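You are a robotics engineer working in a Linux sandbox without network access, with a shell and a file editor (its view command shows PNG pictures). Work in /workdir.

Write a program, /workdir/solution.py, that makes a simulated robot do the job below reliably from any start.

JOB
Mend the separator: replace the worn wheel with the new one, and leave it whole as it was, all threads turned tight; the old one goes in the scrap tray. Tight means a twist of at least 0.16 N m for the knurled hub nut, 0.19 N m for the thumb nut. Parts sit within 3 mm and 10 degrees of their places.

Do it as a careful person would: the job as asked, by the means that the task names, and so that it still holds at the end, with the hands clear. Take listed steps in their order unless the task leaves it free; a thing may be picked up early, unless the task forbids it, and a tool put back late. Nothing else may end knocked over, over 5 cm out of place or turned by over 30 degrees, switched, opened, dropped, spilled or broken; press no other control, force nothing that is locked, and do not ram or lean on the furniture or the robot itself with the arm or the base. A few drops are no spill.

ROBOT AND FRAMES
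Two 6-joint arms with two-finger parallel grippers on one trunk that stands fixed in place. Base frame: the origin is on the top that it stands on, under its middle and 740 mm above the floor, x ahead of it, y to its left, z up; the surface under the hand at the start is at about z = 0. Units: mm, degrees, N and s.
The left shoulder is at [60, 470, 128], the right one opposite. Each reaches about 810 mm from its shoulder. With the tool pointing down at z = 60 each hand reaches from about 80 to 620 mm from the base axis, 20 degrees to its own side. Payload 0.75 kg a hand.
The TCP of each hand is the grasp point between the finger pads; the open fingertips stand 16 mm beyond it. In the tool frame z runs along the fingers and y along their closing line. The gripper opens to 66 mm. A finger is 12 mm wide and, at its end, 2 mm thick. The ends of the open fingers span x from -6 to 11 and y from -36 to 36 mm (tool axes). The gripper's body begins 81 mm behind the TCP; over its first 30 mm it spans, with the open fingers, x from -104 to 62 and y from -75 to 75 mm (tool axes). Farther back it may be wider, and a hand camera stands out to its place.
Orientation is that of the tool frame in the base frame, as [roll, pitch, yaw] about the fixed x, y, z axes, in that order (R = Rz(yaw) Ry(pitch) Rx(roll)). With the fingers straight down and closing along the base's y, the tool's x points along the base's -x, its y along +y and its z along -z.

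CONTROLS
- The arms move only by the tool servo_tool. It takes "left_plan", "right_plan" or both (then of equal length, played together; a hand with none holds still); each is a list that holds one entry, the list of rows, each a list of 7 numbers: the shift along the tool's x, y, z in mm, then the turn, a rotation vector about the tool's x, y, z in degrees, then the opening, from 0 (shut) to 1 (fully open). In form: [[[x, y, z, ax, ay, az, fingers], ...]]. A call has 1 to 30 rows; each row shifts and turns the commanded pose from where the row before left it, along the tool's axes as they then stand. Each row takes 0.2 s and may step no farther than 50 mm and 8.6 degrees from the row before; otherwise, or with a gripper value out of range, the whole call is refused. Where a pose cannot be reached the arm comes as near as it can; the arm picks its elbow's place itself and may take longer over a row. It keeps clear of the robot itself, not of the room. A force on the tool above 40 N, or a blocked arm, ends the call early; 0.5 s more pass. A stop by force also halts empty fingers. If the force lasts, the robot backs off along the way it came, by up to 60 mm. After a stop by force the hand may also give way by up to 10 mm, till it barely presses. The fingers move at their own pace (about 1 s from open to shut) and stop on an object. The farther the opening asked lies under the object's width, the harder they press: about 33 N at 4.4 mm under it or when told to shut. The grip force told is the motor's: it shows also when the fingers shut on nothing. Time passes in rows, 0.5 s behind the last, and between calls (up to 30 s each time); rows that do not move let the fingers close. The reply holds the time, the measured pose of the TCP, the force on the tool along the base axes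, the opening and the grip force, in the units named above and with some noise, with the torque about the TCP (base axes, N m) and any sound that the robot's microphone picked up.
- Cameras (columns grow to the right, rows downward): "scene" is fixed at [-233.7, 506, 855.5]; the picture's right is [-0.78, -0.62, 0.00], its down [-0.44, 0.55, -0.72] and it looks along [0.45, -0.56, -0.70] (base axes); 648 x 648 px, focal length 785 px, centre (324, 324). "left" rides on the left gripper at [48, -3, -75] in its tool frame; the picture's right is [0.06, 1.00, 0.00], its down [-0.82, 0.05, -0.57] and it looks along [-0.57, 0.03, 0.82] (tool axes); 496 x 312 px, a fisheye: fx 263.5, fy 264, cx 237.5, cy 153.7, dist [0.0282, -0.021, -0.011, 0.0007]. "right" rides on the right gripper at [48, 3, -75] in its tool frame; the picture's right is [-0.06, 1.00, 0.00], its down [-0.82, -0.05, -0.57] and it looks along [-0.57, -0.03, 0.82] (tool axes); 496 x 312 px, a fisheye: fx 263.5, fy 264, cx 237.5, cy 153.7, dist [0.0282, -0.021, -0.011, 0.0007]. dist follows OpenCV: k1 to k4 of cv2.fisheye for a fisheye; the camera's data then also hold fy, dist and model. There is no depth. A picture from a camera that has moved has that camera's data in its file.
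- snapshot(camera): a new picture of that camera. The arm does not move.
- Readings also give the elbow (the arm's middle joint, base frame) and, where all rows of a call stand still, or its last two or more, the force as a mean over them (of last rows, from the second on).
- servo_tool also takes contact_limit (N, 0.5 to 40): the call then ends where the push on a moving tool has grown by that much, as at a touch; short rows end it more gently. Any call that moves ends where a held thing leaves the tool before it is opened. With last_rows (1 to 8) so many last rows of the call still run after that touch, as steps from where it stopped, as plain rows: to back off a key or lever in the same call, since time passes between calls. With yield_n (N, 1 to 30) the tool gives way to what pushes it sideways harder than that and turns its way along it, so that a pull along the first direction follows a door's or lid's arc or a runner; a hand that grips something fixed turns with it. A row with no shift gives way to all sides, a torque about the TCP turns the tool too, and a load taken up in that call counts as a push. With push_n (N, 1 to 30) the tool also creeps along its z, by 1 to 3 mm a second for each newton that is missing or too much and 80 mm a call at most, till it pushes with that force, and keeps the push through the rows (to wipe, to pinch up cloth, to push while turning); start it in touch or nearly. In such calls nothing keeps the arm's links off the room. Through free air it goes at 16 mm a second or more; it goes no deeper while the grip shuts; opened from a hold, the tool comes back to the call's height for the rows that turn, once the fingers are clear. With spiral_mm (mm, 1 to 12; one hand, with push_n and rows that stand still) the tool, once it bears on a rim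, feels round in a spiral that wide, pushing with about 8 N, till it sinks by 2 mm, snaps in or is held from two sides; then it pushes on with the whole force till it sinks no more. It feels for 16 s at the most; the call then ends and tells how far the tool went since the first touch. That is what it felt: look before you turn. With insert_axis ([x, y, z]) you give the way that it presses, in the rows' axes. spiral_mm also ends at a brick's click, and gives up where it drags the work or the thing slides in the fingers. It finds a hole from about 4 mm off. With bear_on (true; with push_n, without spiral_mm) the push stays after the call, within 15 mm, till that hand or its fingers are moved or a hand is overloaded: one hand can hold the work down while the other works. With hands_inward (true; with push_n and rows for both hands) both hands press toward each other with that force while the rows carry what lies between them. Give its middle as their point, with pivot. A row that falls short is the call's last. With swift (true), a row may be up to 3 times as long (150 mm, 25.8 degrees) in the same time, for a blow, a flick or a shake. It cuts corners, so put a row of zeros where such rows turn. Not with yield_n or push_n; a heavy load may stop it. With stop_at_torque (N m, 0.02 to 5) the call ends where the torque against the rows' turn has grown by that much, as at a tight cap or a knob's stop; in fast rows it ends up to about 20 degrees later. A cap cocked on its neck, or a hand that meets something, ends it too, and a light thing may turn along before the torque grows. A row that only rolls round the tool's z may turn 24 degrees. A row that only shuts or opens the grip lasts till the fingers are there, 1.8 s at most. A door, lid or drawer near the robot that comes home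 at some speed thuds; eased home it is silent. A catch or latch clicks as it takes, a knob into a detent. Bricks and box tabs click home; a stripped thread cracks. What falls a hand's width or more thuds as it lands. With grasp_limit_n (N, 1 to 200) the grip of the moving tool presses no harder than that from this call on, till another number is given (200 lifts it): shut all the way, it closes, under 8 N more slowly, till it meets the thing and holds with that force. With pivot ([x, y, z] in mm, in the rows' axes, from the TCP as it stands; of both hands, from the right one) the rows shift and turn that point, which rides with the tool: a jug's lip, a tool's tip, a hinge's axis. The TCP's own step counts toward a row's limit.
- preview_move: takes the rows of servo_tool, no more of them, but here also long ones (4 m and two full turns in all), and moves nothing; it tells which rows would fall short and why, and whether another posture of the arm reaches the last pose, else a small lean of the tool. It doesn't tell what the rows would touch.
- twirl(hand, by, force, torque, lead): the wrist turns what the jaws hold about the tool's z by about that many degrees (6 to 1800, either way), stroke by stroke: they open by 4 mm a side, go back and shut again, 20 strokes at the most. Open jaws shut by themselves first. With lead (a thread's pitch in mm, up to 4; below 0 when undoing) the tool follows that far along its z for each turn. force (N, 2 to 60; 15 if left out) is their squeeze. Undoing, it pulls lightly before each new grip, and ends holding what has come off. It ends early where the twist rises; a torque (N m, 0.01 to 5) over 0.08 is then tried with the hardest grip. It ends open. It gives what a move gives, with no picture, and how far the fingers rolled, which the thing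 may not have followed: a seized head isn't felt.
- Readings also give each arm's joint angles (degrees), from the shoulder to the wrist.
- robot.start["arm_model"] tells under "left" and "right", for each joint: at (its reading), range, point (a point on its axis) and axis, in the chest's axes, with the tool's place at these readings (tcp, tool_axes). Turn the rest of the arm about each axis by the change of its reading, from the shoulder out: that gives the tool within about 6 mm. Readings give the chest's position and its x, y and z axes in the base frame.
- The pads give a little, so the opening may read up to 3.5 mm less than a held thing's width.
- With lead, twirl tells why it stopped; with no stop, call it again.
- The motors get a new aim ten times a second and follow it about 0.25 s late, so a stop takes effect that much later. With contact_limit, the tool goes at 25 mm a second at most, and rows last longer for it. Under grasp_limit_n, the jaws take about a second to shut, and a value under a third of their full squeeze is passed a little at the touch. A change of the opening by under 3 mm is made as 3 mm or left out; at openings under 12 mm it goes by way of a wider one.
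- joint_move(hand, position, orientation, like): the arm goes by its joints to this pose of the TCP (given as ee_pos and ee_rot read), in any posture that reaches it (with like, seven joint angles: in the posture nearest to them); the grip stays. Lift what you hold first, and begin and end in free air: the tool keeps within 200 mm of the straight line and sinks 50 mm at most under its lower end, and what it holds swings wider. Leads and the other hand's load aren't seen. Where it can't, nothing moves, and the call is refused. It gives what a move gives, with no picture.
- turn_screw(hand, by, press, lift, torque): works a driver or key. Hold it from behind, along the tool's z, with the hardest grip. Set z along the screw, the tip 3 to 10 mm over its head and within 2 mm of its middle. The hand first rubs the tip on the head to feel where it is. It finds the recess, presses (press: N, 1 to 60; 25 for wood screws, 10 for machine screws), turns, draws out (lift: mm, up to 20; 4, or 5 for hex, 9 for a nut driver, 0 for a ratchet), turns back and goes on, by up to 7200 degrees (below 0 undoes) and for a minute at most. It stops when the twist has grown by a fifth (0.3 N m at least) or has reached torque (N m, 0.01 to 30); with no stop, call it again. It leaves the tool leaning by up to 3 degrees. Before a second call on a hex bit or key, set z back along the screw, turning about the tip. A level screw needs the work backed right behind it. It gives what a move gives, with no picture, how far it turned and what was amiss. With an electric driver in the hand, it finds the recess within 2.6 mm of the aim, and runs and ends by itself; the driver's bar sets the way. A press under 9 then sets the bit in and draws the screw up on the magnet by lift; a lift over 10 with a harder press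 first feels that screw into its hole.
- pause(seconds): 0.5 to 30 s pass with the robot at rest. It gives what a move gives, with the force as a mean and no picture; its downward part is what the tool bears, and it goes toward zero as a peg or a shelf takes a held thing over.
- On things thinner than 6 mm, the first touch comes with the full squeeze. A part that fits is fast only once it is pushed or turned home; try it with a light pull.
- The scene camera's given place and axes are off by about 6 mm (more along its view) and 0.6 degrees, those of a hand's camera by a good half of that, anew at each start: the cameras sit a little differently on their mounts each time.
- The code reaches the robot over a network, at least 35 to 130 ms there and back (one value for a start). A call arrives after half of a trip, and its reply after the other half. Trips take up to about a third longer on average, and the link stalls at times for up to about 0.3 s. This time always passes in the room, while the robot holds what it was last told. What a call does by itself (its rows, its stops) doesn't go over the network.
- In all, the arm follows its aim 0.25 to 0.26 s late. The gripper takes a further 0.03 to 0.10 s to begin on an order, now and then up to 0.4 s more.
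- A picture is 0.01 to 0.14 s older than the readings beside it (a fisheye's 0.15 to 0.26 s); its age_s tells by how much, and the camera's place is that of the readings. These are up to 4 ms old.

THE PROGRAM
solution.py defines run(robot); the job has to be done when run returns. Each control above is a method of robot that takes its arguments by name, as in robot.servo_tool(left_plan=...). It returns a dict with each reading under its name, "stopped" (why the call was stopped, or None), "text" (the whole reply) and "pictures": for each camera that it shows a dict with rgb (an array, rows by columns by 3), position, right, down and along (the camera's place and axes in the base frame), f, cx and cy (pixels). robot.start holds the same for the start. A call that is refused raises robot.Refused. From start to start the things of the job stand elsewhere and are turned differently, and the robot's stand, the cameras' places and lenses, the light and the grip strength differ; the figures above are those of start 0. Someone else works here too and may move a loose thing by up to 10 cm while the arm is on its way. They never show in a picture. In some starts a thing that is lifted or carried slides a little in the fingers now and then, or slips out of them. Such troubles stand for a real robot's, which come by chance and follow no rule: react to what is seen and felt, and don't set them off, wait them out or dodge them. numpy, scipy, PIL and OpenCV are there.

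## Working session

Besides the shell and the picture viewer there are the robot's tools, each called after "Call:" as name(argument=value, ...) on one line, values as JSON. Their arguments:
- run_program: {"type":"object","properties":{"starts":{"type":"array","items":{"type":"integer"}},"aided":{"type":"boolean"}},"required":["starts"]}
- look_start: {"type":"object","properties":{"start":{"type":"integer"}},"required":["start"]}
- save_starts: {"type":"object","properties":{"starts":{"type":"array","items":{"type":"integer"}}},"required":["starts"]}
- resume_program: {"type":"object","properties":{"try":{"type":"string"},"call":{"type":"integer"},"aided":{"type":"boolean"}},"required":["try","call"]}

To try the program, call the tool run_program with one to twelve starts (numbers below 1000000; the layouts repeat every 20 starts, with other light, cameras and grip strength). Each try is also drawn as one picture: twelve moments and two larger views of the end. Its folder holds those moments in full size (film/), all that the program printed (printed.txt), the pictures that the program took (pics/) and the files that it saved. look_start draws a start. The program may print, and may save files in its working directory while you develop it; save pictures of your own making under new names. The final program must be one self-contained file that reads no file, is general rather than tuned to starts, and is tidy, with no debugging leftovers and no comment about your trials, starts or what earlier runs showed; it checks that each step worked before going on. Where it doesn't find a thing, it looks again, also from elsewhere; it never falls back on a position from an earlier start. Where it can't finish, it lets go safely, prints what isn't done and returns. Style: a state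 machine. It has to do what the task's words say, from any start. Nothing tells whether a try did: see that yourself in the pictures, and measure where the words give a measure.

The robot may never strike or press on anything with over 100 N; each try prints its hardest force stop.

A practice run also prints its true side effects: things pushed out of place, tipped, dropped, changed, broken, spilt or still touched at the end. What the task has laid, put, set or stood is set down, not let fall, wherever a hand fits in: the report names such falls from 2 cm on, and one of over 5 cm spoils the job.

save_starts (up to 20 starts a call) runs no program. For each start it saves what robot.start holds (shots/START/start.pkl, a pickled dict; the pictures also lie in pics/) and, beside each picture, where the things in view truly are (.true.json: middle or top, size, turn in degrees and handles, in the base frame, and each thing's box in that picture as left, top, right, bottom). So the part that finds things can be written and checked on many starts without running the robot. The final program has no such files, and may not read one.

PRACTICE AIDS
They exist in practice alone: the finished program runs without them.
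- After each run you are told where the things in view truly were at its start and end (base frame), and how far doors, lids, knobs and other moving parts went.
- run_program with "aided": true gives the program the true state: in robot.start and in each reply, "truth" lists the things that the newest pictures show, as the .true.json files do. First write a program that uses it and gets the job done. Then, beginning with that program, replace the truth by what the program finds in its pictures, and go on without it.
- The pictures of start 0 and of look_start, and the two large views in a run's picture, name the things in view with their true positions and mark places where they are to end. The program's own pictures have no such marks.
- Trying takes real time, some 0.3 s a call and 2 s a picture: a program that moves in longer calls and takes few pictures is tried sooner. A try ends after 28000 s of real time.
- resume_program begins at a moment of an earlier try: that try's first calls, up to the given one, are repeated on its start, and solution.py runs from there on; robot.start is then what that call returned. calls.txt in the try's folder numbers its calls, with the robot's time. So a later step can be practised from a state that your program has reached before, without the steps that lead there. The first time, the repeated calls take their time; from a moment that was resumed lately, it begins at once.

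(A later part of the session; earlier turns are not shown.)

```bash
cd /workdir && cat src/a_head.py src/b_geom.py src/c_shape.py src/d_parts.py
```

```text
"""Mend the screw separator: take it apart, change the wheel, and build it up again.

The hand cameras do all the measuring. Edge models of the separator, of its parts and of the
robot's own fingers are fitted to their pictures; the same fits calibrate each arm's joints and
camera mount. Units are mm, degrees, N and s; a pose is a 4 x 4 matrix.
"""
from collections import Counter
from dataclasses import dataclass
from functools import cached_property, partial
from itertools import chain, islice, product

import cv2
import numpy as np
from scipy.spatial.transform import Rotation


# ---------------------------------------------------------------------------------- geometry

def rot(turn):
    """Rotation matrix of a rotation vector."""
    return cv2.Rodrigues(np.radians(np.asarray(turn, float)))[0]


def rotvec(matrix):
    return Rotation.from_matrix(matrix[:3, :3]).as_rotvec(degrees=True)


def pose(place=(0, 0, 0), turn=(0, 0, 0)):
    matrix = np.eye(4)
    matrix[:3, :3] = rot(turn)
    matrix[:3, 3] = place
    return matrix


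def upright(place, yaw=0.0):
    return pose(place, (0, 0, yaw))


def hand_down(place, yaw=0.0, tilt=(0, 0, 0)):
    """Tool pose with the fingers down; at yaw 0 its camera looks ahead of the robot."""
    return upright(place, yaw) @ np.diag([-1.0, 1.0, -1.0, 1.0]) @ pose(turn=tilt)


def inverse(matrix):
    out = np.eye(4)
    out[:3, :3] = matrix[:3, :3].T
    out[:3, 3] = -matrix[:3, :3].T @ matrix[:3, 3]
    return out


def carry(matrix, points):
    return np.asarray(points, float) @ matrix[:3, :3].T + matrix[:3, 3]


def shifted(matrix, shift=(0, 0, 0), turn=(0, 0, 0)):
    """The pose moved along, and turned in place about, the axes of the frame it is given in."""
    out = matrix.copy()
    out[:3, :3] = rot(turn) @ matrix[:3, :3]
    out[:3, 3] += shift
    return out


def difference(to, start):
    """Shift and turn that lead from one pose to another, for `shifted`."""
    return np.r_[to[:3, 3] - start[:3, 3], rotvec(to[:3, :3] @ start[:3, :3].T)]


def wrap(angle, period=360.0):
    return (angle + period / 2) % period - period / 2


def yaw_of(matrix):
    """Turn about the vertical, of an upright thing or of a hand that points down."""
    return float(np.degrees(np.arctan2(-matrix[0, 1], matrix[1, 1])))


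def lean_of(matrix):
    return float(np.degrees(np.arccos(np.clip(matrix[2, 2], -1, 1))))


def tilt_of(tool):
    """The `tilt` that `hand_down` takes to give this pose."""
    return rotvec(inverse(hand_down((0, 0, 0), yaw_of(tool))) @ tool)


def norm(vector):
    return np.linalg.norm(vector, axis=-1)


def unit(vector):
    return vector / (norm(vector)[..., None] + 1e-12)


class Lens:
    """Pinhole or fisheye projection; `error` is focal length in percent and centre in pixels."""

    def __init__(self, data, error=(0.0, 0.0, 0.0)):
        self.focal = np.array([data["f"], data.get("fy", data["f"])]) * (1 + error[0] / 100)
        self.centre = np.array([data["cx"] + error[1], data["cy"] + error[2]])
        self.bend = data["dist"] if data.get("model") == "fisheye" else None

    def _stretch(self, angle):
        square, k = angle * angle, self.bend
        return 1 + square * (k[0] + square * (k[1] + square * (k[2] + square * k[3])))

    def project(self, points):
        if self.bend is None:
            return points[..., :2] / np.maximum(points[..., 2:], 1.0) * self.focal + self.centre
        radius = np.hypot(points[..., 0], points[..., 1]) + 1e-9
        angle = np.minimum(np.arctan2(radius, points[..., 2]), 1.4)
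        scale = angle * self._stretch(angle) / radius
        return points[..., :2] * scale[..., None] * self.focal + self.centre

    def rays(self, pixels):
        flat = (np.asarray(pixels, float) - self.centre) / self.focal
        if self.bend is None:
            return unit(np.concatenate([flat, np.ones_like(flat[..., :1])], -1))
        radius = norm(flat) + 1e-9
        angle = radius
        for _ in range(6):
            angle = radius / self._stretch(angle)
        side = flat * (np.sin(angle) / radius)[..., None]
        return np.concatenate([side, np.cos(angle)[..., None]], -1)


# ------------------------------------------------------------------------------- edge models

GREY, RED, WARM, COLD = range(4)            # picture channels in which an edge is sought
ANY, FAR, NEAR = 0, -1, 1                   # on which side an edge counts, for an eye above it
BRIGHT, DARK, BLACK, EITHER = (GREY, 1), (GREY, -1), (RED, -1), (GREY, 0)
AMBER, BLUE, DULL = (WARM, 1), (COLD, 1), (WARM, -1)


class Shape:
    """A rigid thing: points on its edges, and solids that hide what lies behind them.

    An edge's `look` is a channel and whether its inner side is higher (1) or lower (-1) in it.
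    """

    def __init__(self):
        self.edges = np.zeros((0, 13))      # point, tangent, outward, channel, sign, side, weight
        self.walls = []                     # upright cylinders, whose outline depends on the eye
        self.drums = []
        self.boxes = []

    @staticmethod
    def _rows(points, tangents, outward, look, side, weight):
        rows = np.empty((len(points), 13))
        rows[:, 0:3], rows[:, 3:6], rows[:, 6:9] = points, tangents, outward
        rows[:, 9:] = (*look, side, weight)
        return rows

    @classmethod
    def _straight(cls, start, end, outward, look, side, weight, step):
        start, end = np.array(start, float), np.array(end, float)
        count = max(2, int(norm(end - start) / step))
        points = start + np.outer((np.arange(count) + 1) / (count + 1), end - start)
        return cls._rows(points, unit(end - start), outward, look, side, weight)

    def line(self, start, end, outward, look, side=ANY, weight=1.0, step=4.0):
        rows = self._straight(start, end, outward, look, side, weight, step)
        self.edges = np.vstack([self.edges, rows])
        return self

    def rim(self, radius, z, look, side=ANY, at=(0, 0), weight=1.0):
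        count = int(np.clip(3 * radius + 6, 12, 64))
        angle = (np.arange(count) + 0.5) * 2 * np.pi / count
        outward = np.stack([np.cos(angle), np.sin(angle), 0 * angle], 1)
        rows = self._rows(np.r_[at, z] + radius * outward, np.cross((0, 0, 1), outward), outward,
                          look, side, weight)
        self.edges = np.vstack([self.edges, rows])
        return self

    def frame(self, half_x, half_y, z, look, side=ANY, weight=1.0, corner=0.0):
        for s in (1, -1):
            x, y, cut = s * half_x, s * half_y, s * corner
            self.line((x, cut - y, z), (x, y - cut, z), (s, 0, 0), look, side, weight)
            self.line((cut - x, y, z), (x - cut, y, z), (0, s, 0), look, side, weight)
        return self

    def wall(self, radius, low, high, look, at=(0, 0), weight=1.0):
        self.walls.append((np.array(at, float), radius, low, high, look, weight))
        return self

    def drum(self, radius, low, high, at=(0, 0)):
        self.drums.append((*at, radius, low, high))
        return self

    def box(self, low, high):
        self.boxes.append((np.array(low, float), np.array(high, float)))
        return self

    def outline(self, eye):
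        """The edge points that count when the thing is seen from `eye`."""
        way = eye - self.edges[:, :3]
        facing = (way * self.edges[:, 6:9]).sum(1) * way[:, 2]
        parts = [self.edges[self.edges[:, 11] * facing >= 0]]
        for at, radius, low, high, look, weight in self.walls:
            away = eye[:2] - at
            if norm(away) > 1.6 * radius:
                for s in (1, -1):
                    angle = np.arctan2(away[1], away[0]) + s * np.arccos(radius / norm(away))
                    outward = np.array([np.cos(angle), np.sin(angle), 0])
                    foot = at + radius * outward[:2]
                    parts.append(self._straight((*foot, low), (*foot, high), outward, look, ANY,
                                                weight, 3.5))
        return np.vstack(parts)

    def hides(self, points, eye, grow=-0.4):
        """Which points lie behind this thing's solids, these grown by `grow`."""
        way = eye - points + 1e-9
        hidden = np.zeros(len(points), bool)
        for x, y, radius, low, high in self.drums:
            off = points[:, :2] - (x, y)
            a, b = (way[:, :2] ** 2).sum(1), (off * way[:, :2]).sum(1)
            root = np.sqrt(np.maximum(b * b - a * ((off ** 2).sum(1) - (radius + grow) ** 2), 0))
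            ends = (np.array([[low - grow], [high + grow]]) - points[:, 2]) / way[:, 2]
            enter = np.maximum(np.maximum((-b - root) / a, ends.min(0)), 0)
            hidden |= enter < np.minimum(np.minimum((root - b) / a, ends.max(0)), 1)
        for low, high in self.boxes:
            ends = np.stack([(low - grow - points) / way, (high + grow - points) / way])
            hidden |= np.maximum(ends.min(0).max(1), 0) < np.minimum(ends.max(0).min(1), 1)
        return hidden

    def gap(self, points):
        """The least distance from any of the points to this thing's solids."""
        gaps = [norm(np.maximum(np.maximum(low - points, points - high), 0)) for low, high in self.boxes]
        for x, y, radius, low, high in self.drums:
            aside = norm(points[:, :2] - (x, y)) - radius
            beyond = np.maximum(low - points[:, 2], points[:, 2] - high)
            gaps.append(np.hypot(np.maximum(aside, 0), np.maximum(beyond, 0)))
        return float(np.min(gaps))

    @cached_property
    def radius(self):
        return float(norm(self.corners[:, :2]).max())

    @cached_property
    def middle(self):
        return np.array([0, 0, self.corners[:, 2].max() / 2])

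    @cached_property
    def corners(self):
        """Points all round the lower and upper edges of the solids."""
        angle = np.arange(12) * np.pi / 6
        points = [np.c_[x + radius * np.cos(angle), y + radius * np.sin(angle), np.full(12, z)]
                  for x, y, radius, *heights in self.drums for z in heights]
        for low, high in self.boxes:
            counts = np.ceil((high - low) / 14).astype(int) + 1
            points.append(np.stack(np.meshgrid(*map(np.linspace, low, high, counts)), -1).reshape(-1, 3))
        return np.vstack(points)


TIP = 16.0                                  # the fingertips stand this far beyond the TCP
FULL_OPEN = 66.0
# Corners of a finger in the tool frame, with y counted outward from its gripping face.
FINGER_TIP = np.array([(-0.89, -0.1, 16.03), (6.58, -0.06, 16.06)])
FINGER_BACK = np.array([(-24.55, 6.51, -48.64), (-0.89, -0.1, 16.03)])
FINGER_FRONT = np.array([(7.94, -0.16, 20.91), (18.74, 24.22, -34.06)])


def finger_points(points, opening, side):
    return (points + (0, opening / 2, 0)) * (1, side, 1)


def fingers_shape(opening):
    shape = Shape()
    for s in (1, -1):
        shape.line(*finger_points(FINGER_TIP, opening, s), (0, -s, 0), DARK, step=1.2)
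        shape.line(*finger_points(FINGER_BACK, opening, s), (0, -s, 0), DARK, step=3.0)
        shape.line(*finger_points(FINGER_FRONT, opening, s), (0, s, 0), DARK, step=3.0)
    return shape


def hand_points(opening):
    """Points on the gripper's body, its camera and its fingers (tool frame)."""
    points = [(x, y, z) for x in np.linspace(-104, 62, 15) for y in np.linspace(-75, 75, 13)
              for z in (-81, -93, -105, -119) if z == -81 or x in (-104, 62) or abs(y) == 75]
    points += [(x, y, -62) for x in (36, 54, 72) for y in (-24, -8, 8, 24)]
    for up in range(0, 97, 8):
        thick = 2 + 0.44 * up
        points += [(x, s * (opening / 2 + y), TIP - up) for s in (1, -1) for y in (0, thick / 2, thick)
                   for x in (-1 - 0.3 * up, 3, 7 + 0.22 * up)]
    return np.array(points, float)


# Each thing has its origin in the middle of its underside.

POST = 52.0                                 # the guard's two posts stand this far from the spindle
STUD_TOP, SPINDLE_TOP, PIN_TOP, PLATE_TOP = 126.5, 92.5, 58.5, 50.0
PIN_ARM = 22.0                              # the drive pin stands this far toward the robot
TRAY_FLOOR = 4.0
LEAFLET_SLOPE = 64.0


def base_shape():
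    shape = Shape().box((-47.3, -72, 0), (47.3, 72, 49.6)).drum(4, 50, SPINDLE_TOP)
    shape.box((-8, -92, 0), (8, 92, 8)).box((-72, -56, 18), (-47, -44, 32)).box((29, -6, 48), (92, 6, 64))
    shape.frame(47.3, 72.05, 49.6, EITHER, FAR).frame(47.3, 72.05, 49.6, EITHER, NEAR, 0.6)
    for y in (POST, -POST):
        shape.drum(7, 50, 112, (0, y)).drum(3, 112, STUD_TOP, (0, y))
        shape.wall(6.9, 52, 110, EITHER, (0, y), 0.4)
    return shape


def guard_shape():
    shape = Shape().box((-27.7, -67.8, 0.4), (27.7, 67.8, 5.2)).drum(8.7, 14, 24.1).drum(6.5, 5, 14)
    shape.frame(27.65, 67.8, 5.2, AMBER, FAR).frame(27.65, 67.8, 0.45, AMBER, NEAR)
    return shape.rim(8.67, 24.1, BLACK, FAR).wall(8.67, 14, 24, BLACK)


def thumb_nut_shape():
    shape = Shape().drum(12.3, 4.7, 16).drum(8, 0, 5).wall(12.6, 5, 16, BLACK)
    shape.rim(12.3, 16, BLACK, FAR).rim(12.3, 4.7, BLACK, NEAR).rim(8, 0, EITHER)
    return shape.rim(3.22, 16, DARK, weight=2).rim(3.22, 0, DARK, weight=2)


def hub_nut_shape():
    shape = Shape().drum(14.2, 0, 16).wall(14.7, 0, 16, EITHER, weight=0.7)
    for z, side in ((16, NEAR), (0, FAR)):
        shape.rim(4.25, z, DARK, weight=2.5).rim(14.15, z, EITHER, side)
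        shape.rim(14.4, z, EITHER, -side, weight=0.5)
    return shape


def collar_shape():
    shape = Shape().drum(12.3, 0, 11).wall(12.5, 0, 11, BLUE)
    for z, side in ((11, NEAR), (0, FAR)):
        shape.rim(4.6, z, (COLD, -1), weight=0.7).rim(12.5, z, EITHER, side).rim(12.5, z, BLUE, -side)
    return shape


def wheel_shape(radius, slots=False):
    shape = Shape().drum(27.7, 0, 10).drum(14.8, 10, 22).wall(radius, 0, 10, AMBER)
    shape.rim(4.5, 22, DARK, weight=1.5).rim(4.5, 0, DARK, weight=1.5).rim(15.15, 22, EITHER, weight=0.6)
    shape.rim(radius, 10, AMBER, FAR).rim(radius - 0.4, 0, AMBER, NEAR)
    shape.rim(radius, 10, EITHER, NEAR, weight=0.5).rim(radius, 0, EITHER, FAR, weight=0.5)
    if slots:
        shape.rim(2.5, 10, DARK, at=(-PIN_ARM, 0))
        for yaw in np.arange(22.5, 360, 45):
            for s in (1, -1):
                ends = carry(upright((0, 0, 10), yaw), [(23.5, s, 0), (28, s, 0)])
                shape.line(*ends, rot((0, 0, yaw)) @ (0, s, 0), DULL, weight=0.7)
    return shape


def tray_shape():
    shape = Shape().box((-50, -65, 0), (50, 65, TRAY_FLOOR))
    for s in (1, -1):
        shape.box((56 * s - 3, -74, 12), (56 * s + 3, 74, 30)).box((-59, 71 * s - 3, 12), (59, 71 * s + 3, 30))
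    return shape.frame(53.3, 68.4, 29.8, DARK, corner=8).frame(58.6, 73.6, 29.8, DARK, weight=0.6, corner=12)


def leaflet_shape():
    """The card behind the separator, laid flat, from the middle of its foot; it leans on a stand."""
    shape = Shape().box((0, -210, -100), (297, 210, 0))
    for s in (1, -1):
        shape.line((0, 210 * s, 0), (160, 210 * s, 0), (0, s, 0), BRIGHT, step=10)
    return shape.line((0, -210, 0), (0, 210, 0), (-1, 0, 0), BRIGHT, step=10)


def trunk_shape(shoulders):
    """The robot's camera pole and the feet of its arms."""
    shape = Shape().drum(51, 0, 58).drum(33, 58, 97)
    for z in range(97, 500, 30):
        shape.drum(19, z, z + 30, (-0.3 * (z - 90), 0))
    for x, y, _ in shoulders:
        shape.drum(110, 0, 15, (x, y)).drum(70, 0, 180, (x, y))
    return shape


SEATED, LOOSE, ASTRAY, HELD, SCRAPPED, LOST = "seated", "loose", "astray", "held", "scrapped", "lost"
ANY_TURN = tuple(sorted(range(-165, 181, 15), key=abs))
SIDE_TURNS = (-60, 60, -75, 75, -90, 90, -105, 105, -120)       # fingers clear of both posts


@dataclass(eq=False)
class Part:
    """A loose thing, and what is known of its whereabouts."""

    name: str
    shape: Shape
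    colour: tuple                           # the least and most of its brightness and its brassiness
    seat: tuple = (0, 0, 0)                 # its place, in the separator's frame
    hold: float = 0.0                       # the TCP's height over its origin, and its width there
    width: float = 0.0
    turns: tuple = ANY_TURN                 # the hand's yaws on it, the best first
    period: float = 0.0                     # the turn after which it looks alike; 0 if it is round
    leans: tuple = (0,)                     # how far from upright it can come to rest
    pitch: float = 0.0                      # of a nut's thread, and the twist that makes it tight
    twist: float = 0.0
    marked: Shape = None                    # its shape with the marks that tell its turn
    where: str = SEATED
    pose: np.ndarray = None
    tight: bool = False
    missed: bool = False                    # the last look before a grasp didn't show it

    @property
    def peg(self):
        return STUD_TOP if self.seat[2] > SPINDLE_TOP else SPINDLE_TOP

    @property
    def done(self):
        return self.where == SEATED and (self.tight or not self.pitch)

    def middle(self, placed):
        return carry(placed, self.shape.middle)

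    def grounded(self, placed, level=0.0):
        """The pose, raised or sunk till the part touches a level."""
        return shifted(placed, (0, 0, level - self.underside(placed)))

    def rests(self, lean, yaws=range(-90, 90, 8)):
        """Its poses on the table at one lean, with its middle over the origin; oblong ones at these yaws."""
        oblong = self.period == 180
        count = 1 if lean % 180 == 0 else 4 if oblong else round(20 * np.sin(np.radians(lean)))
        turned = [upright((0, 0, 0), yaw) @ pose(turn=rot((0, 0, way)) @ (0, lean, 0))
                  for yaw in (yaws if oblong else (0,)) for way in np.arange(count) * 360 / count]
        return [self.grounded(shifted(one, -self.middle(one))) for one in turned]

    def underside(self, placed):
        return carry(placed, self.shape.corners)[:, 2].min()

    def grasp(self, placed, yaw, above=0.0):
        """The tool's pose on it, upright: a nut lies near the wrist's axis, all else amid the pads."""
        tool = hand_down(placed[:3, 3] + (0, 0, self.hold + above), yaw)
        return tool @ pose((-0.6 if self.pitch else -2.5, 0, 0))

    def closings(self, placed):
        """The lines along which the fingers can close on it: across its axis, and along that."""
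        axis = placed[:3, 2]
        return [*(rot(turn * axis) @ placed[:3, 0] for turn in ANY_TURN), axis, -axis]

    def pinch(self, placed, closing, tilt):
        """A tool pose on it however it lies, closing along a line; and the width that the fingers find."""
        tool, down = np.eye(4), unit(closing[2] * closing - (0, 0, 1))
        tool[:3, :3] = np.c_[np.cross(closing, down), closing, down] @ rot((0, tilt, 0))
        across, along = tool[:3, 1] @ placed[:3, :3], tool[:3, 2] @ placed[:3, :3]
        point, width = (0, 0, self.hold - TIP + 3), self.width
        if self.shape.boxes and along[2] > -0.4:        # a plate whose knob is turned away
            low, high = self.shape.boxes[0]
            point = (low + high) / 2 - (0.6 * high[0] * np.round(along[0]), 0, 0)
            width = (high - low) @ np.abs(across)
        elif abs(across[2]) > 0.7:
            point, width = self.shape.middle, 2 * self.shape.middle[2]
        elif along[2] > -0.4 and self.shape.drums[0][2] > self.width / 2 + 2:
            point, width = (0, 0, 5), 2 * self.shape.drums[0][2]
        tool[:3, 3] = carry(placed, point)
        return tool @ pose((-2.8, 0, 3 - TIP)), width
```

```bash
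cd /workdir && cat src/e_vision.py
```

```text
# ------------------------------------------------------------------------------------ vision

class Picture:
    """A picture, balanced to a grey table, in the channels that the edge models use."""

    def __init__(self, data):
        self.data = {key: value for key, value in data.items() if key != "rgb"}
        rgb = data["rgb"].astype(np.float32)
        self.height, self.width = rgb.shape[:2]
        level = rgb.mean(2)
        plain = (np.ptp(rgb, axis=2) < 0.25 * level) & (level > 0.8 * np.percentile(level, 60))
        if plain.sum() > 500:
            rgb *= 130 / np.median(rgb[plain], axis=0)
        self.rgb = rgb
        warm = 300 * (rgb[..., 0] - rgb[..., 2]) / (rgb.sum(2) + 30)
        self.channels = [rgb.mean(2), rgb[..., 0].copy(), warm, -warm]
        self.blocked = np.zeros(rgb.shape[:2], np.uint8)
        self._slopes = {}

    def block_fingers(self, lens, from_tool, opening, margin=3):
        """Mark the pixels that the hand's own fingers fill."""
        self.blocked[:] = 0
        for s in (1, -1):
            back, front = (lens.project(carry(from_tool, np.linspace(*finger_points(line, opening, s), 12)))
                           for line in (FINGER_BACK, FINGER_FRONT))
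            outer = self.width * (0.5 + s)
            corners = [*back, *front, (outer, front[-1, 1] - 12), (outer, 2 * self.height),
                       back[0] + 4 * (back[0] - back[1])]
            cv2.fillPoly(self.blocked, [np.round(corners).astype(np.int32)], 1)
        self.blocked = cv2.dilate(self.blocked, np.ones((2 * margin + 1,) * 2))

    def _index(self, pixels):
        index = np.clip(np.round(pixels), 0, (self.width - 1, self.height - 1)).astype(int)
        return index[..., 1], index[..., 0]

    def shows(self, pixels, fingers=False):
        inside = ((pixels > 3) & (pixels < (self.width - 4, self.height - 4))).all(-1)
        return inside if fingers else inside & (self.blocked[self._index(pixels)] == 0)

    def at(self, image, pixels):
        return image[self._index(pixels)]

    def coloured(self, colour):
        """Where brightness and brassiness lie within these bounds; glare pales brass, and brightens it."""
        grey, warm = (cv2.GaussianBlur(self.channels[k], (0, 0), 1.5) for k in (GREY, WARM))
        return cv2.inRange(np.dstack([grey, warm + grey / 4]), *colour).astype(np.float32) / 255

    def agreement(self, edges, pixels, normals, blur=1.4):
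        """How well the picture's slope at these pixels suits the edges, from 0 to 1."""
        result = np.zeros(pixels.shape[:-1])
        for channel in np.unique(edges[:, 9]).astype(int):
            if (channel, blur) not in self._slopes:
                soft = cv2.GaussianBlur(self.channels[channel], (0, 0), blur)
                slope = np.stack(np.gradient(soft)[::-1], -1)
                self._slopes[channel, blur] = slope / (norm(slope)[..., None] + 3.5 / blur)
            mine = edges[:, 9] == channel
            fall = -(self.at(self._slopes[channel, blur], pixels[..., mine, :]) * normals[mine]).sum(-1)
            sign = edges[mine, 10]
            result[..., mine] = np.where(sign == 0, np.abs(fall), np.maximum(sign * fall, 0)) ** 2
        return result

    def find_edges(self, edges, pixels, normals, reach):
        """Offset and strength of the best edge along each normal, within `reach` pixels."""
        steps = np.arange(-reach - 1.5, reach + 1.51, 0.5)
        across = normals[:, None, ::-1] * (-1, 1)
        profile = np.zeros((len(pixels), len(steps)))
        for channel in np.unique(edges[:, 9]).astype(int):
            mine = edges[:, 9] == channel
            path = pixels[mine, None] + steps[:, None] * normals[mine, None]
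            for side in (-1, 0, 1):
                where = (path + side * across[mine]).astype(np.float32)
                profile[mine] += cv2.remap(self.channels[channel], where, None, cv2.INTER_CUBIC,
                                           borderMode=cv2.BORDER_REPLICATE) / 3
        fall = (profile[:, :-4] - profile[:, 4:]) / 2
        fall = np.where(edges[:, 10:11] == 0, np.abs(fall), fall * edges[:, 10:11])
        before, here, after, steps = fall[:, :-2], fall[:, 1:-1], fall[:, 2:], steps[3:-3]
        peak = (here >= before) & (here > after) & (here > 2.0)
        merit = peak * np.minimum(here, 25) * np.exp(-0.5 * (steps / (0.6 * reach)) ** 2)
        best = np.arange(len(merit)), merit.argmax(1)
        bend = np.minimum(before[best] - 2 * here[best] + after[best], -1e-6)
        offset = steps[best[1]] + np.clip(0.25 * (before[best] - after[best]) / bend, -0.5, 0.5)
        return offset, here[best] * peak[best]


def seen_edges(picture, lens, things):
    """Visible edge points of the first of the things, with their pixels and outward normals.

    A thing is a shape with its pose in the camera's frame; a shape without solids is the fingers.
    """
    shape, placed = things[0]
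    edges = shape.outline(inverse(placed)[:3, 3])
    points = carry(placed, edges[:, :3])
    pixels = lens.project(points)
    keep = np.ones(len(edges), bool)
    if picture is not None:
        keep = picture.shows(pixels, fingers=not shape.drums and not shape.boxes)
    for number, (other, where) in enumerate(things):
        back = inverse(where)
        keep &= ~other.hides(carry(back, points), back[:3, 3], 0.6 if number else -0.4)
    edges, pixels = edges[keep], pixels[keep]
    along, outward = (lens.project(carry(placed, edges[:, :3] + 0.2 * edges[:, k:k + 3])) - pixels
                      for k in (3, 6))
    normals = unit(along[:, ::-1] * (1, -1))
    return edges, pixels, normals * np.where((normals * outward).sum(1) < 0, -1, 1)[:, None]


def grid(*spans):
    """All combinations of (half width, step) spans, one a row."""
    axes = [np.arange(-round(half / step), round(half / step) + 1) * step for half, step in spans]
    return np.stack(np.meshgrid(*axes, indexing="ij"), -1).reshape(-1, len(spans)).astype(float)


def fit_edges(scene, mean, covariance, start, reaches):
    """Fit the unknowns of `scene` to pictures, under a Gaussian prior.

    `scene` maps the unknowns to sights, each a picture, its lens, and things of which the first is
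    measured and the rest only hide it. Gives the unknowns, their covariance, the share of the edge
    points that were found, and the number that were sought.
    """
    prior = np.linalg.inv(covariance)
    x, information = np.array(start, float), prior
    for reach in reaches:
        found, hits, count = [], 0.0, 0
        for index, (picture, lens, things) in enumerate(scene(x)):
            edges, pixels, normals = seen_edges(picture, lens, things)
            if len(edges):
                offset, strength = picture.find_edges(edges, pixels, normals, reach)
                weight = np.minimum(strength / 10, 1) * edges[:, 12]
                found.append((index, edges[:, :3], pixels + offset[:, None] * normals, normals, weight))
                hits += len(edges) * np.average((strength > 3) & (np.abs(offset) < 1.0), weights=edges[:, 12])
                count += len(edges)
        if not found:
            break

        def misfit(values):
            sights = [(lens, things[0][1]) for _, lens, things in scene(values)]
            return np.concatenate([((sights[i][0].project(carry(sights[i][1], points)) - goal) * normals).sum(1)
                                   for i, points, goal, normals, _ in found])

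        error = misfit(x)
        slope = np.stack([(misfit(x + step) - error) / 0.01 for step in 0.01 * np.eye(len(x))], 1)
        trust = np.concatenate([entry[4] for entry in found]) / (0.4 * reach) ** 2
        change = np.zeros(len(x))
        for _ in range(5):
            weight = trust / (1 + ((error + slope @ change) / (0.22 * reach)) ** 2)
            information = prior + slope.T @ (slope * weight[:, None])
            change = -np.linalg.solve(information, slope.T @ (weight * error) + prior @ (x - mean))
        x = x + change
    return x, np.linalg.inv(information), hits / max(count, 1), count


class View:
    """A picture with its lens and its camera's pose. Things are shapes with base-frame poses."""

    def __init__(self, picture, lens, camera):
        self.picture, self.lens, self.camera = picture, lens, camera
        self.to_camera = inverse(camera)

    def near(self, things):
        return [(shape, self.to_camera @ placed) for shape, placed in things]

    def scores(self, things, shifts, blur=1.4, most=400, anywhere=False):
        """How well the first thing lies on the picture at each of these shifts, from 0 to 1."""
        things = self.near(things)
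        edges, _, normals = seen_edges(None if anywhere else self.picture, self.lens, things)
        if len(edges) < 8:
            return np.zeros(len(shifts))
        edges, normals = edges[::len(edges) // most + 1], normals[::len(edges) // most + 1]
        points = carry(things[0][1], edges[:, :3]) + (shifts @ self.camera[:3, :3])[:, None]
        pixels = self.lens.project(points)
        weight = self.picture.shows(pixels, fingers=not anywhere) * edges[:, 12]
        total = (self.picture.agreement(edges, pixels, normals, blur) * weight).sum(1)
        return total / np.maximum(weight.sum(1), 0.75 * edges[:, 12].sum())

    def search(self, part, centre, reach, rests, count=3):
        """The likeliest of a part's poses, moved to within `reach` of a point, as (score, pose)."""
        shape, coloured = part.shape, self.picture.coloured(part.colour)
        grain = min(shape.radius / 14, 4.5)
        side = np.ceil(reach / max(90.0, 1.6 * shape.radius) - 0.5)
        tile, found = reach / (side + 0.5), []
        for middle in centre + grid(*[(side * tile, tile)] * 2, (0, 1)):
            ahead = carry(self.to_camera, middle)
            if ahead[2] < 0.4 * norm(ahead) or norm(middle - centre) > reach + tile / 2:
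                continue
            size = norm(ahead) / self.lens.focal[0]
            blur = max(1.4, round(0.7 * grain / size))
            shifts = grid(*[(tile / 2, 1.3 * blur * size)] * 2, (0, 1))
            pixels = self.lens.project(carry(self.to_camera, middle + part.middle(rests[0]) + shifts))
            share = self.picture.at(cv2.blur(coloured, (int(shape.radius / size) + 1,) * 2), pixels)
            shifts = shifts[self.picture.shows(pixels, fingers=True) & (share > 0.15)]
            for rest in rests if len(shifts) else ():
                scores = self.scores([(shape, shifted(rest, middle))], shifts, blur, 60, True)
                found.append((float(scores.max()), shifted(rest, middle + shifts[scores.argmax()])))
        best = []
        for score, placed in sorted(found, key=lambda entry: -entry[0]):
            apart = all(norm(placed[:3, 3] - other[:3, 3]) > shape.radius for _, other in best)
            if apart and len(best) < count:
                best.append((score, placed))
        return best

    def evidence(self, part, placed):
        """The weight of all the edges that a part would show in this pose."""
        return seen_edges(self.picture, self.lens, self.near([(part.shape, placed)]))[0][:, 12].sum()

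    def coloured(self, part, placed):
        """For points within a part that the picture shows, whether they have the part's colour."""
        inside = part.shape.middle + 0.7 * (part.shape.corners - part.shape.middle)
        pixels = self.lens.project(carry(self.to_camera @ placed, inside))
        return self.picture.at(self.picture.coloured(part.colour), pixels[self.picture.shows(pixels)])


def best_turn(views, shape, placed, turns):
    """The pose, turned about its own axis to lie best on the pictures."""
    poses = [placed @ upright((0, 0, 0), turn) for turn in turns]
    return max(poses, key=lambda one: sum(view.scores([(shape, one)], np.zeros((1, 3)))[0] for view in views))


def fit_pose(views, shape, guess, spread, others=(), start=(0, 0, 0), pivot=None, reaches=(6, 4, 3, 2, 2)):
    """A thing's pose in one view or several, and the share of its edges that bear it out.

    `spread` tells how far it may be shifted along, and turned about, the axes of the pose `pivot`,
    which are otherwise those of the base at the guess. Views may disagree by about a millimetre.
    """
    pivot = pose(guess[:3, 3]) if pivot is None else pivot
    local, hiding = inverse(pivot) @ guess, [view.near(others) for view in views]
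    spread = np.r_[spread, np.full(3 * len(views) - 3, 0.9)]

    def scene(x):
        placed, slacks = pivot @ pose(x[:3], x[3:6]) @ local, np.r_[0, 0, 0, x[6:]].reshape(-1, 3)
        return [(view.picture, view.lens, [(shape, view.to_camera @ shifted(placed, slack)), *rest])
                for view, slack, rest in zip(views, slacks, hiding)]

    x, _, share, count = fit_edges(scene, 0 * spread, np.diag(spread ** 2), np.r_[start, 0 * spread[3:]], reaches)
    whole = sum(len(seen_edges(None, lens, things[:1])[0]) for _, lens, things in scene(x))
    return pivot @ pose(x[:3], x[3:6]) @ local, share * min(1.0, count / (0.55 * whole + 1))
```

```bash
cd /workdir && cat src/f_arm.py
```

```text
# -------------------------------------------------------------------------------------- arms

JOINTS = [0, 1, 3, 4, 5, 6]                 # the six of the seven listed joints that move
FRICTION = np.array([0.27, 0.64, 0.4, 0.17, 0.17, 0.22])    # how far each joint trails its command
DROOP = np.array([0, 0.55, -0.1, 0, 0.2, 0])                # and how far gravity takes it beyond it
WRIST_LIMIT = 165.0
NEAREST = {"left": 200.0, "right": 275.0}   # to the shoulder; a wall stands behind the right elbow

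# An arm's calibration: its parts, and how far each may lie from nought before anything is seen.
OFFSETS, SAG, STAND = slice(0, 6), slice(6, 8), slice(8, 11)
MOUNT_SHIFT, MOUNT_TURN, LENS, SITE = slice(11, 14), slice(14, 17), slice(17, 20), slice(20, 23)
SPREAD = np.r_[1, 1.2, 1.2, 2.5, 2, 2.5, 0.4, 0.4, 1.5, 0.2, 0.2,
               3, 3, 6, 0.4, 0.4, 0.4, 0.6, 1.5, 1.5, 20, 20, 10]
SLACK = np.array([0.3, 0.3, 0.3, 0.1, 0.1, 0.1])         # what is left in any single picture


class Trouble(Exception):
    """A step can't be finished."""


def camera_pose(data):
    placed = pose(data["position"])
    axes = np.array([data["right"], data["down"], data["along"]], float).T
    placed[:3, :3] = Rotation.from_matrix(axes).as_matrix()
    return placed


class Arm:
    """One arm with its camera. Poses are true ones, as far as the calibration knows them."""

    def __init__(self, robot, side):
        self.robot, self.side = robot, side
        start = robot.start
        model = start["arm_model"][side]
        chest = np.array(start["chest position"], float)
        self.axes = unit(np.array(model["axis"], float)[JOINTS])
        self.points = np.array(model["point"], float)[JOINTS] + chest
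        self.zero = np.array(model["at"], float)[JOINTS]
        self.limits = np.array(model["range"], float)[JOINTS]
        self.tool = pose(np.array(model["tcp"]) + chest)
        self.tool[:3, :3] = Rotation.from_matrix(np.array(model["tool_axes"]).T).as_matrix()
        _, self.shoulder, elbow, _, wrist, _ = self.points
        self.upper_arm, self.forearm = norm(elbow - self.shoulder), norm(wrist - elbow)
        self.hand_length = norm(self.tool[:3, 3] - wrist)
        data = start["pictures"][side]
        self.lens_data = {key: value for key, value in data.items() if key != "rgb"}
        self.nominal_mount = inverse(self.read_pose(start)) @ camera_pose(data)
        self.values = np.zeros(len(SPREAD))
        self.covariance = np.diag(SPREAD ** 2)
        self.calibrated = False
        self.grip, self.span = 1.0, 0.0         # the opening asked for; the width last gripped
        self.load, self.offset = None, None     # the part held, and its pose in the tool's frame
        self.take(start)
        self.command = self.joints.copy()

    # kinematics

    def chain(self, joints):
        """Tool pose at these joint angles, and how it moves with each of them."""
        placed, axes, points = np.eye(4), [], []
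        for axis, point, angle in zip(self.axes, self.points, joints - self.zero):
            axes.append(placed[:3, :3] @ axis)
            points.append(placed[:3, :3] @ point + placed[:3, 3])
            link = pose(turn=axis * angle)
            link[:3, 3] = point - link[:3, :3] @ point
            placed = placed @ link
        placed = placed @ self.tool
        axes = np.array(axes)
        return placed, np.vstack([np.radians(np.cross(axes, placed[:3, 3] - points)).T, axes.T])

    def true_pose(self, joints, values=None):
        values = self.values if values is None else values
        lever = self.chain(joints)[1][2, 1:3]
        bent = joints + values[OFFSETS]
        bent[1:3] += values[SAG] * (lever + (7.5, 5.0)) / 3
        rise, roll, pitch = values[STAND]
        return pose((0, 0, rise), (roll, pitch, 0)) @ self.chain(bent)[0]

    def solve(self, target, joints):
        """Joint angles near `joints` that give a pose."""
        for _ in range(40):
            error = difference(target, self.true_pose(joints))
            if norm(error) < 0.01:
                return joints
            slope = self.chain(joints)[1]
            step = np.linalg.solve(slope.T @ slope + 1e-3 * np.eye(6), slope.T @ error)
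            joints = joints + step * min(1.0, 15 / np.abs(step).max())
        raise Trouble(f"the {self.side} hand can't reach {np.round(target[:3, 3])}")

    def bearing(self, place):
        return float(np.degrees(np.arctan2(place[1] - self.shoulder[1], place[0] - self.shoulder[0])))

    def wrist(self, placed):
        """How far the wrist is turned in a pose, counted as its yaw is."""
        return wrap(yaw_of(placed) - self.bearing(placed[:3, 3]))

    def bend(self, tool):
        """The angle between the forearm and the fingers in a pose."""
        way = carry(tool, (0, 0, -self.hand_length)) - self.shoulder
        cosine = (self.forearm ** 2 + way @ way - self.upper_arm ** 2) / (2 * self.forearm * norm(way))
        slope = np.arcsin(unit(way)[2]) - np.arccos(np.clip(cosine, -1, 1))
        return np.degrees(np.arccos(np.r_[np.cos(slope) * unit(way[:2]), np.sin(slope)] @ tool[:3, 2]))

    def within_reach(self, tool, spare=9.0):
        """The pose, moved level to the nearest place where the arm can take it up."""
        way = carry(tool, (0, 0, -self.hand_length)) - self.shoulder
        farthest = np.sqrt(max((self.upper_arm + self.forearm - spare) ** 2 - way[2] ** 2, 300.0 ** 2))
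        nearest = NEAREST[self.side]
        for reach in np.arange(np.clip(norm(way[:2]), nearest, farthest), nearest - 1, -4):
            moved = shifted(tool, np.r_[unit(way[:2]) * reach - way[:2], 0])
            if self.bend(moved) < self.limits[4, 1] - 0.6 * spare:
                break
        return moved

    def reaches(self, target, spare=17.0):
        """Whether the arm can take up a pose, with something to spare in all its joints."""
        return (norm(self.within_reach(target, spare)[:3, 3] - target[:3, 3]) < 0.1 and self.bend(target) > 25
                and abs(self.wrist(target)) < WRIST_LIMIT - 8 - 0.8 * norm(tilt_of(target)))

    # readings

    def read_pose(self, reply):
        placed = pose(reply[self.side + "_ee_pos"])
        placed[:3, :3] = Rotation.from_euler("xyz", reply[self.side + "_ee_rot"], degrees=True).as_matrix()
        return placed

    def take(self, reply):
        """Note the readings of a reply. The read pose tells the joints more finely than their own."""
        rough = np.array(reply[self.side + "_joint angles"], float)[JOINTS]
        placed, slope = self.chain(rough)
        trust = slope.T * (100, 100, 100, 400, 400, 400)
        error = difference(self.read_pose(reply), placed)
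        self.joints = rough + np.linalg.solve(trust @ slope + 100 * np.eye(6), trust @ error)
        self.opening = reply[self.side + "_opening"]
        self.force = np.array(reply[self.side + "_wrist_force"], float)
        self.moment = np.array(reply[self.side + "_moment"], float)
        self.stopped, self.text = reply["stopped"], reply["text"]

    @property
    def pose(self):
        return self.true_pose(self.joints)

    @property
    def place(self):
        return self.pose[:3, 3]

    @property
    def load_pose(self):
        return self.pose @ self.offset

    @property
    def trail(self):
        """How far the command is ahead of each joint, within what friction can hold."""
        return np.clip(self.command - self.joints, -1.15 * FRICTION, 1.15 * FRICTION)

    def mount(self, values):
        return self.nominal_mount @ pose(values[MOUNT_SHIFT], values[MOUNT_TURN])

    # motion

    def play(self, rows, pressing=False, **options):
        """Run rows with the present grip. The command is taken to stay near the joints, unless
        the hand is pressing on something."""
        rows = [[*map(float, row), float(np.clip(self.grip, 0, 1))] for row in rows]
        for first in range(0, len(rows), 30):
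            plan = {self.side + "_plan": [rows[first:first + 30]]}
            self.take(self.robot.servo_tool(**plan, **options))
            if self.stopped:
                break
        stopped = self.stopped
        if stopped or "push_n" in options or "out of reach" in self.text:
            self.command = self.joints + DROOP
        elif not pressing:
            self.command = self.joints + self.trail
        surprise = stopped and "asked" not in stopped and "spiral_mm" not in options
        if self.load and surprise:
            self.take(self.robot.pause(seconds=0.5))
        if self.load and self.opening < self.span - 5:
            part, self.load = self.load, None
            part.where, part.pose = LOST, self.load_pose
            raise Trouble(f"the {part.name} has slipped out of the fingers")
        if surprise:
            raise Trouble(stopped)

    def rows_to(self, goals, step):
        """Servo rows that lead the command through these joint angles on straight lines."""
        rows, here = [], self.chain(self.command)[0]
        for goal in goals:
            start = here
            way = difference(self.chain(goal)[0], start)
            count = int(np.ceil(max(norm(way[:3]) / step, norm(way[3:]) / 8.3, 1e-6)))
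            for share in np.arange(1, count + 1) / count:
                there = shifted(start, share * way[:3], share * way[3:])
                row = inverse(here) @ there
                rows.append([*row[:3, 3], *rotvec(row)])
                here = there
        self.command = goals[-1]
        return rows

    def lead(self, heading):
        """How far the command must be ahead for the joints to go this way."""
        sign = np.sign(heading) * (np.abs(heading) > 0.02)
        return np.where((sign == 0) | (self.trail * sign > FRICTION), self.trail, FRICTION * sign)

    def move(self, *targets, step=32.0, rest=0, **options):
        """Go through the poses on straight lines, leading each joint by its friction."""
        path, here = [self.joints], self.pose
        for target in targets:
            way = difference(target, here)
            for share in (0.25, 0.75, 1.0):
                path.append(self.solve(shifted(here, share * way[:3], share * way[3:]), path[-1]))
            here = target
        goals = [path[0] + self.lead(path[1] - path[0])]
        goals += [path[k] + self.lead(path[k] - path[k - 1]) for k in range(3, len(path), 3)]
        self.play(self.rows_to(goals, step) + [np.zeros(6)] * rest, **options)

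    def settle(self, target, within=0.7, height=1.2, tries=5):
        """Correct the pose until it lies this near the target, sideways and in height.

        The last millimetres are left to the elbow and the wrist, which stick the least.
        """
        for _ in range(tries):
            error = difference(target, self.pose)
            if norm(error[:2]) < within and abs(error[2]) < height and norm(error[3:]) < 1.6:
                return
            slope = self.chain(self.joints)[1]
            change = np.r_[0, 0, np.linalg.lstsq(slope[[0, 1, 2, 5], 2:], error[[0, 1, 2, 5]], 0.001)[0]]
            if norm(error - slope @ change) > 1.4:
                change = np.linalg.solve(slope, error)
            goal = self.joints + change + self.lead(change * (np.abs(change) > 0.06))
            self.play(self.rows_to([goal], 8) + [np.zeros(6)])

    def nudge(self, shift, step=3.0, **options):
        """Shift the command, whether or not the hand can follow."""
        slope = self.chain(self.command)[1]
        goal = self.command + np.linalg.solve(slope, np.r_[shift, 0, 0, 0])
        self.play(self.rows_to([goal], step), pressing=True, **options)

    def roll(self, turn, step=24.0, rest=0, **options):
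        """Turn the wrist alone, anticlockwise as seen from above."""
        count = max(1, int(np.ceil(abs(turn) / step)))
        self.command = self.command + np.r_[0, 0, 0, 0, 0, turn * np.sign(self.axes[5, 2])]
        self.play([(0, 0, 0, 0, 0, -turn / count)] * count + [np.zeros(6)] * rest, **options)

    def lower(self, target, floor, limit=6.0):
        """Go down toward a pose till the hand meets something; a stop above `floor` is tried twice."""
        for _ in range(4):
            before = self.place[2]
            self.move(target, step=3.5, contact_limit=limit)
            if not self.stopped or self.place[2] < floor or self.place[2] > before - 1:
                return

    def push(self, force, **options):
        """Go on along the fingers till the hand bears on something with this force; then ease off."""
        self.play([np.zeros(6)] * (2 if options else 14), push_n=force, **options)
        if not self.stopped:                # a stop at a touch takes all strain out of the command
            self.play([(0, 0, 1.5, 0, 0, 0)] * 4, contact_limit=1.0)

    def open(self, width=FULL_OPEN, **options):
        self.load = None
        self.grip = width / FULL_OPEN
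        self.play([np.zeros(6)], **options)

    def shut(self, force=200):
        self.grip = 0.0
        self.play([np.zeros(6)] * 2, grasp_limit_n=force)
        self.span = self.opening

    # seeing

    def view(self, data=None):
        picture = Picture(data or self.robot.snapshot(camera=self.side)["pictures"][self.side])
        lens, mount = Lens(self.lens_data, self.values[LENS]), self.mount(self.values)
        picture.block_fingers(lens, inverse(mount), self.opening)
        return View(picture, lens, self.pose @ mount)

    def learn(self, picture, things, start, reaches=(6, 4, 3, 2, 2)):
        """Improve the calibration on a picture, if most of the edges sought are found in it.

        `things` maps the calibration and the tool's pose to shapes with their base-frame poses.
        """
        known = len(self.values)
        memory = {}

        def scene(x):
            key = x[:STAND.stop].tobytes()
            if key not in memory:
                memory[key] = self.true_pose(self.joints, x)
            tool = shifted(memory[key], x[known:known + 3], x[known + 3:])
            to_camera = inverse(tool @ self.mount(x))
            lens = Lens(self.lens_data, x[LENS])
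            seen = [(shape, to_camera @ placed) for shape, placed in things(x, tool)]
            return [(picture, lens, seen[k:] + seen[:k]) for k in range(len(seen))]

        covariance = np.diag(np.r_[self.values * 0, SLACK] ** 2)
        covariance[:known, :known] = self.covariance
        x, covariance, share, count = fit_edges(scene, np.r_[self.values, np.zeros(6)], covariance,
                                                np.r_[start, np.zeros(6)], reaches)
        if count < 50 or share < 0.65:
            return False
        self.values = x[:known]
        self.covariance = covariance[:known, :known] + np.diag((0.004 * SPREAD * (SPREAD < 10)) ** 2)
        return True

    def find_fingers(self, data=None):
        """Calibrate the camera's mount on the open fingers."""
        view, shape = self.view(data), fingers_shape(self.opening)
        view.picture.blocked[:] = 0
        shifts = grid((11, 1), (11, 1), (18, 2))
        scores = view.scores([(shape, self.pose)], shifts @ view.camera[:3, :3].T)
        start = self.values.copy()
        start[MOUNT_SHIFT] -= shifts[scores.argmax()]
        return self.learn(view.picture, lambda values, tool: [(shape, tool)], start, (5, 4, 3, 2, 2))
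```

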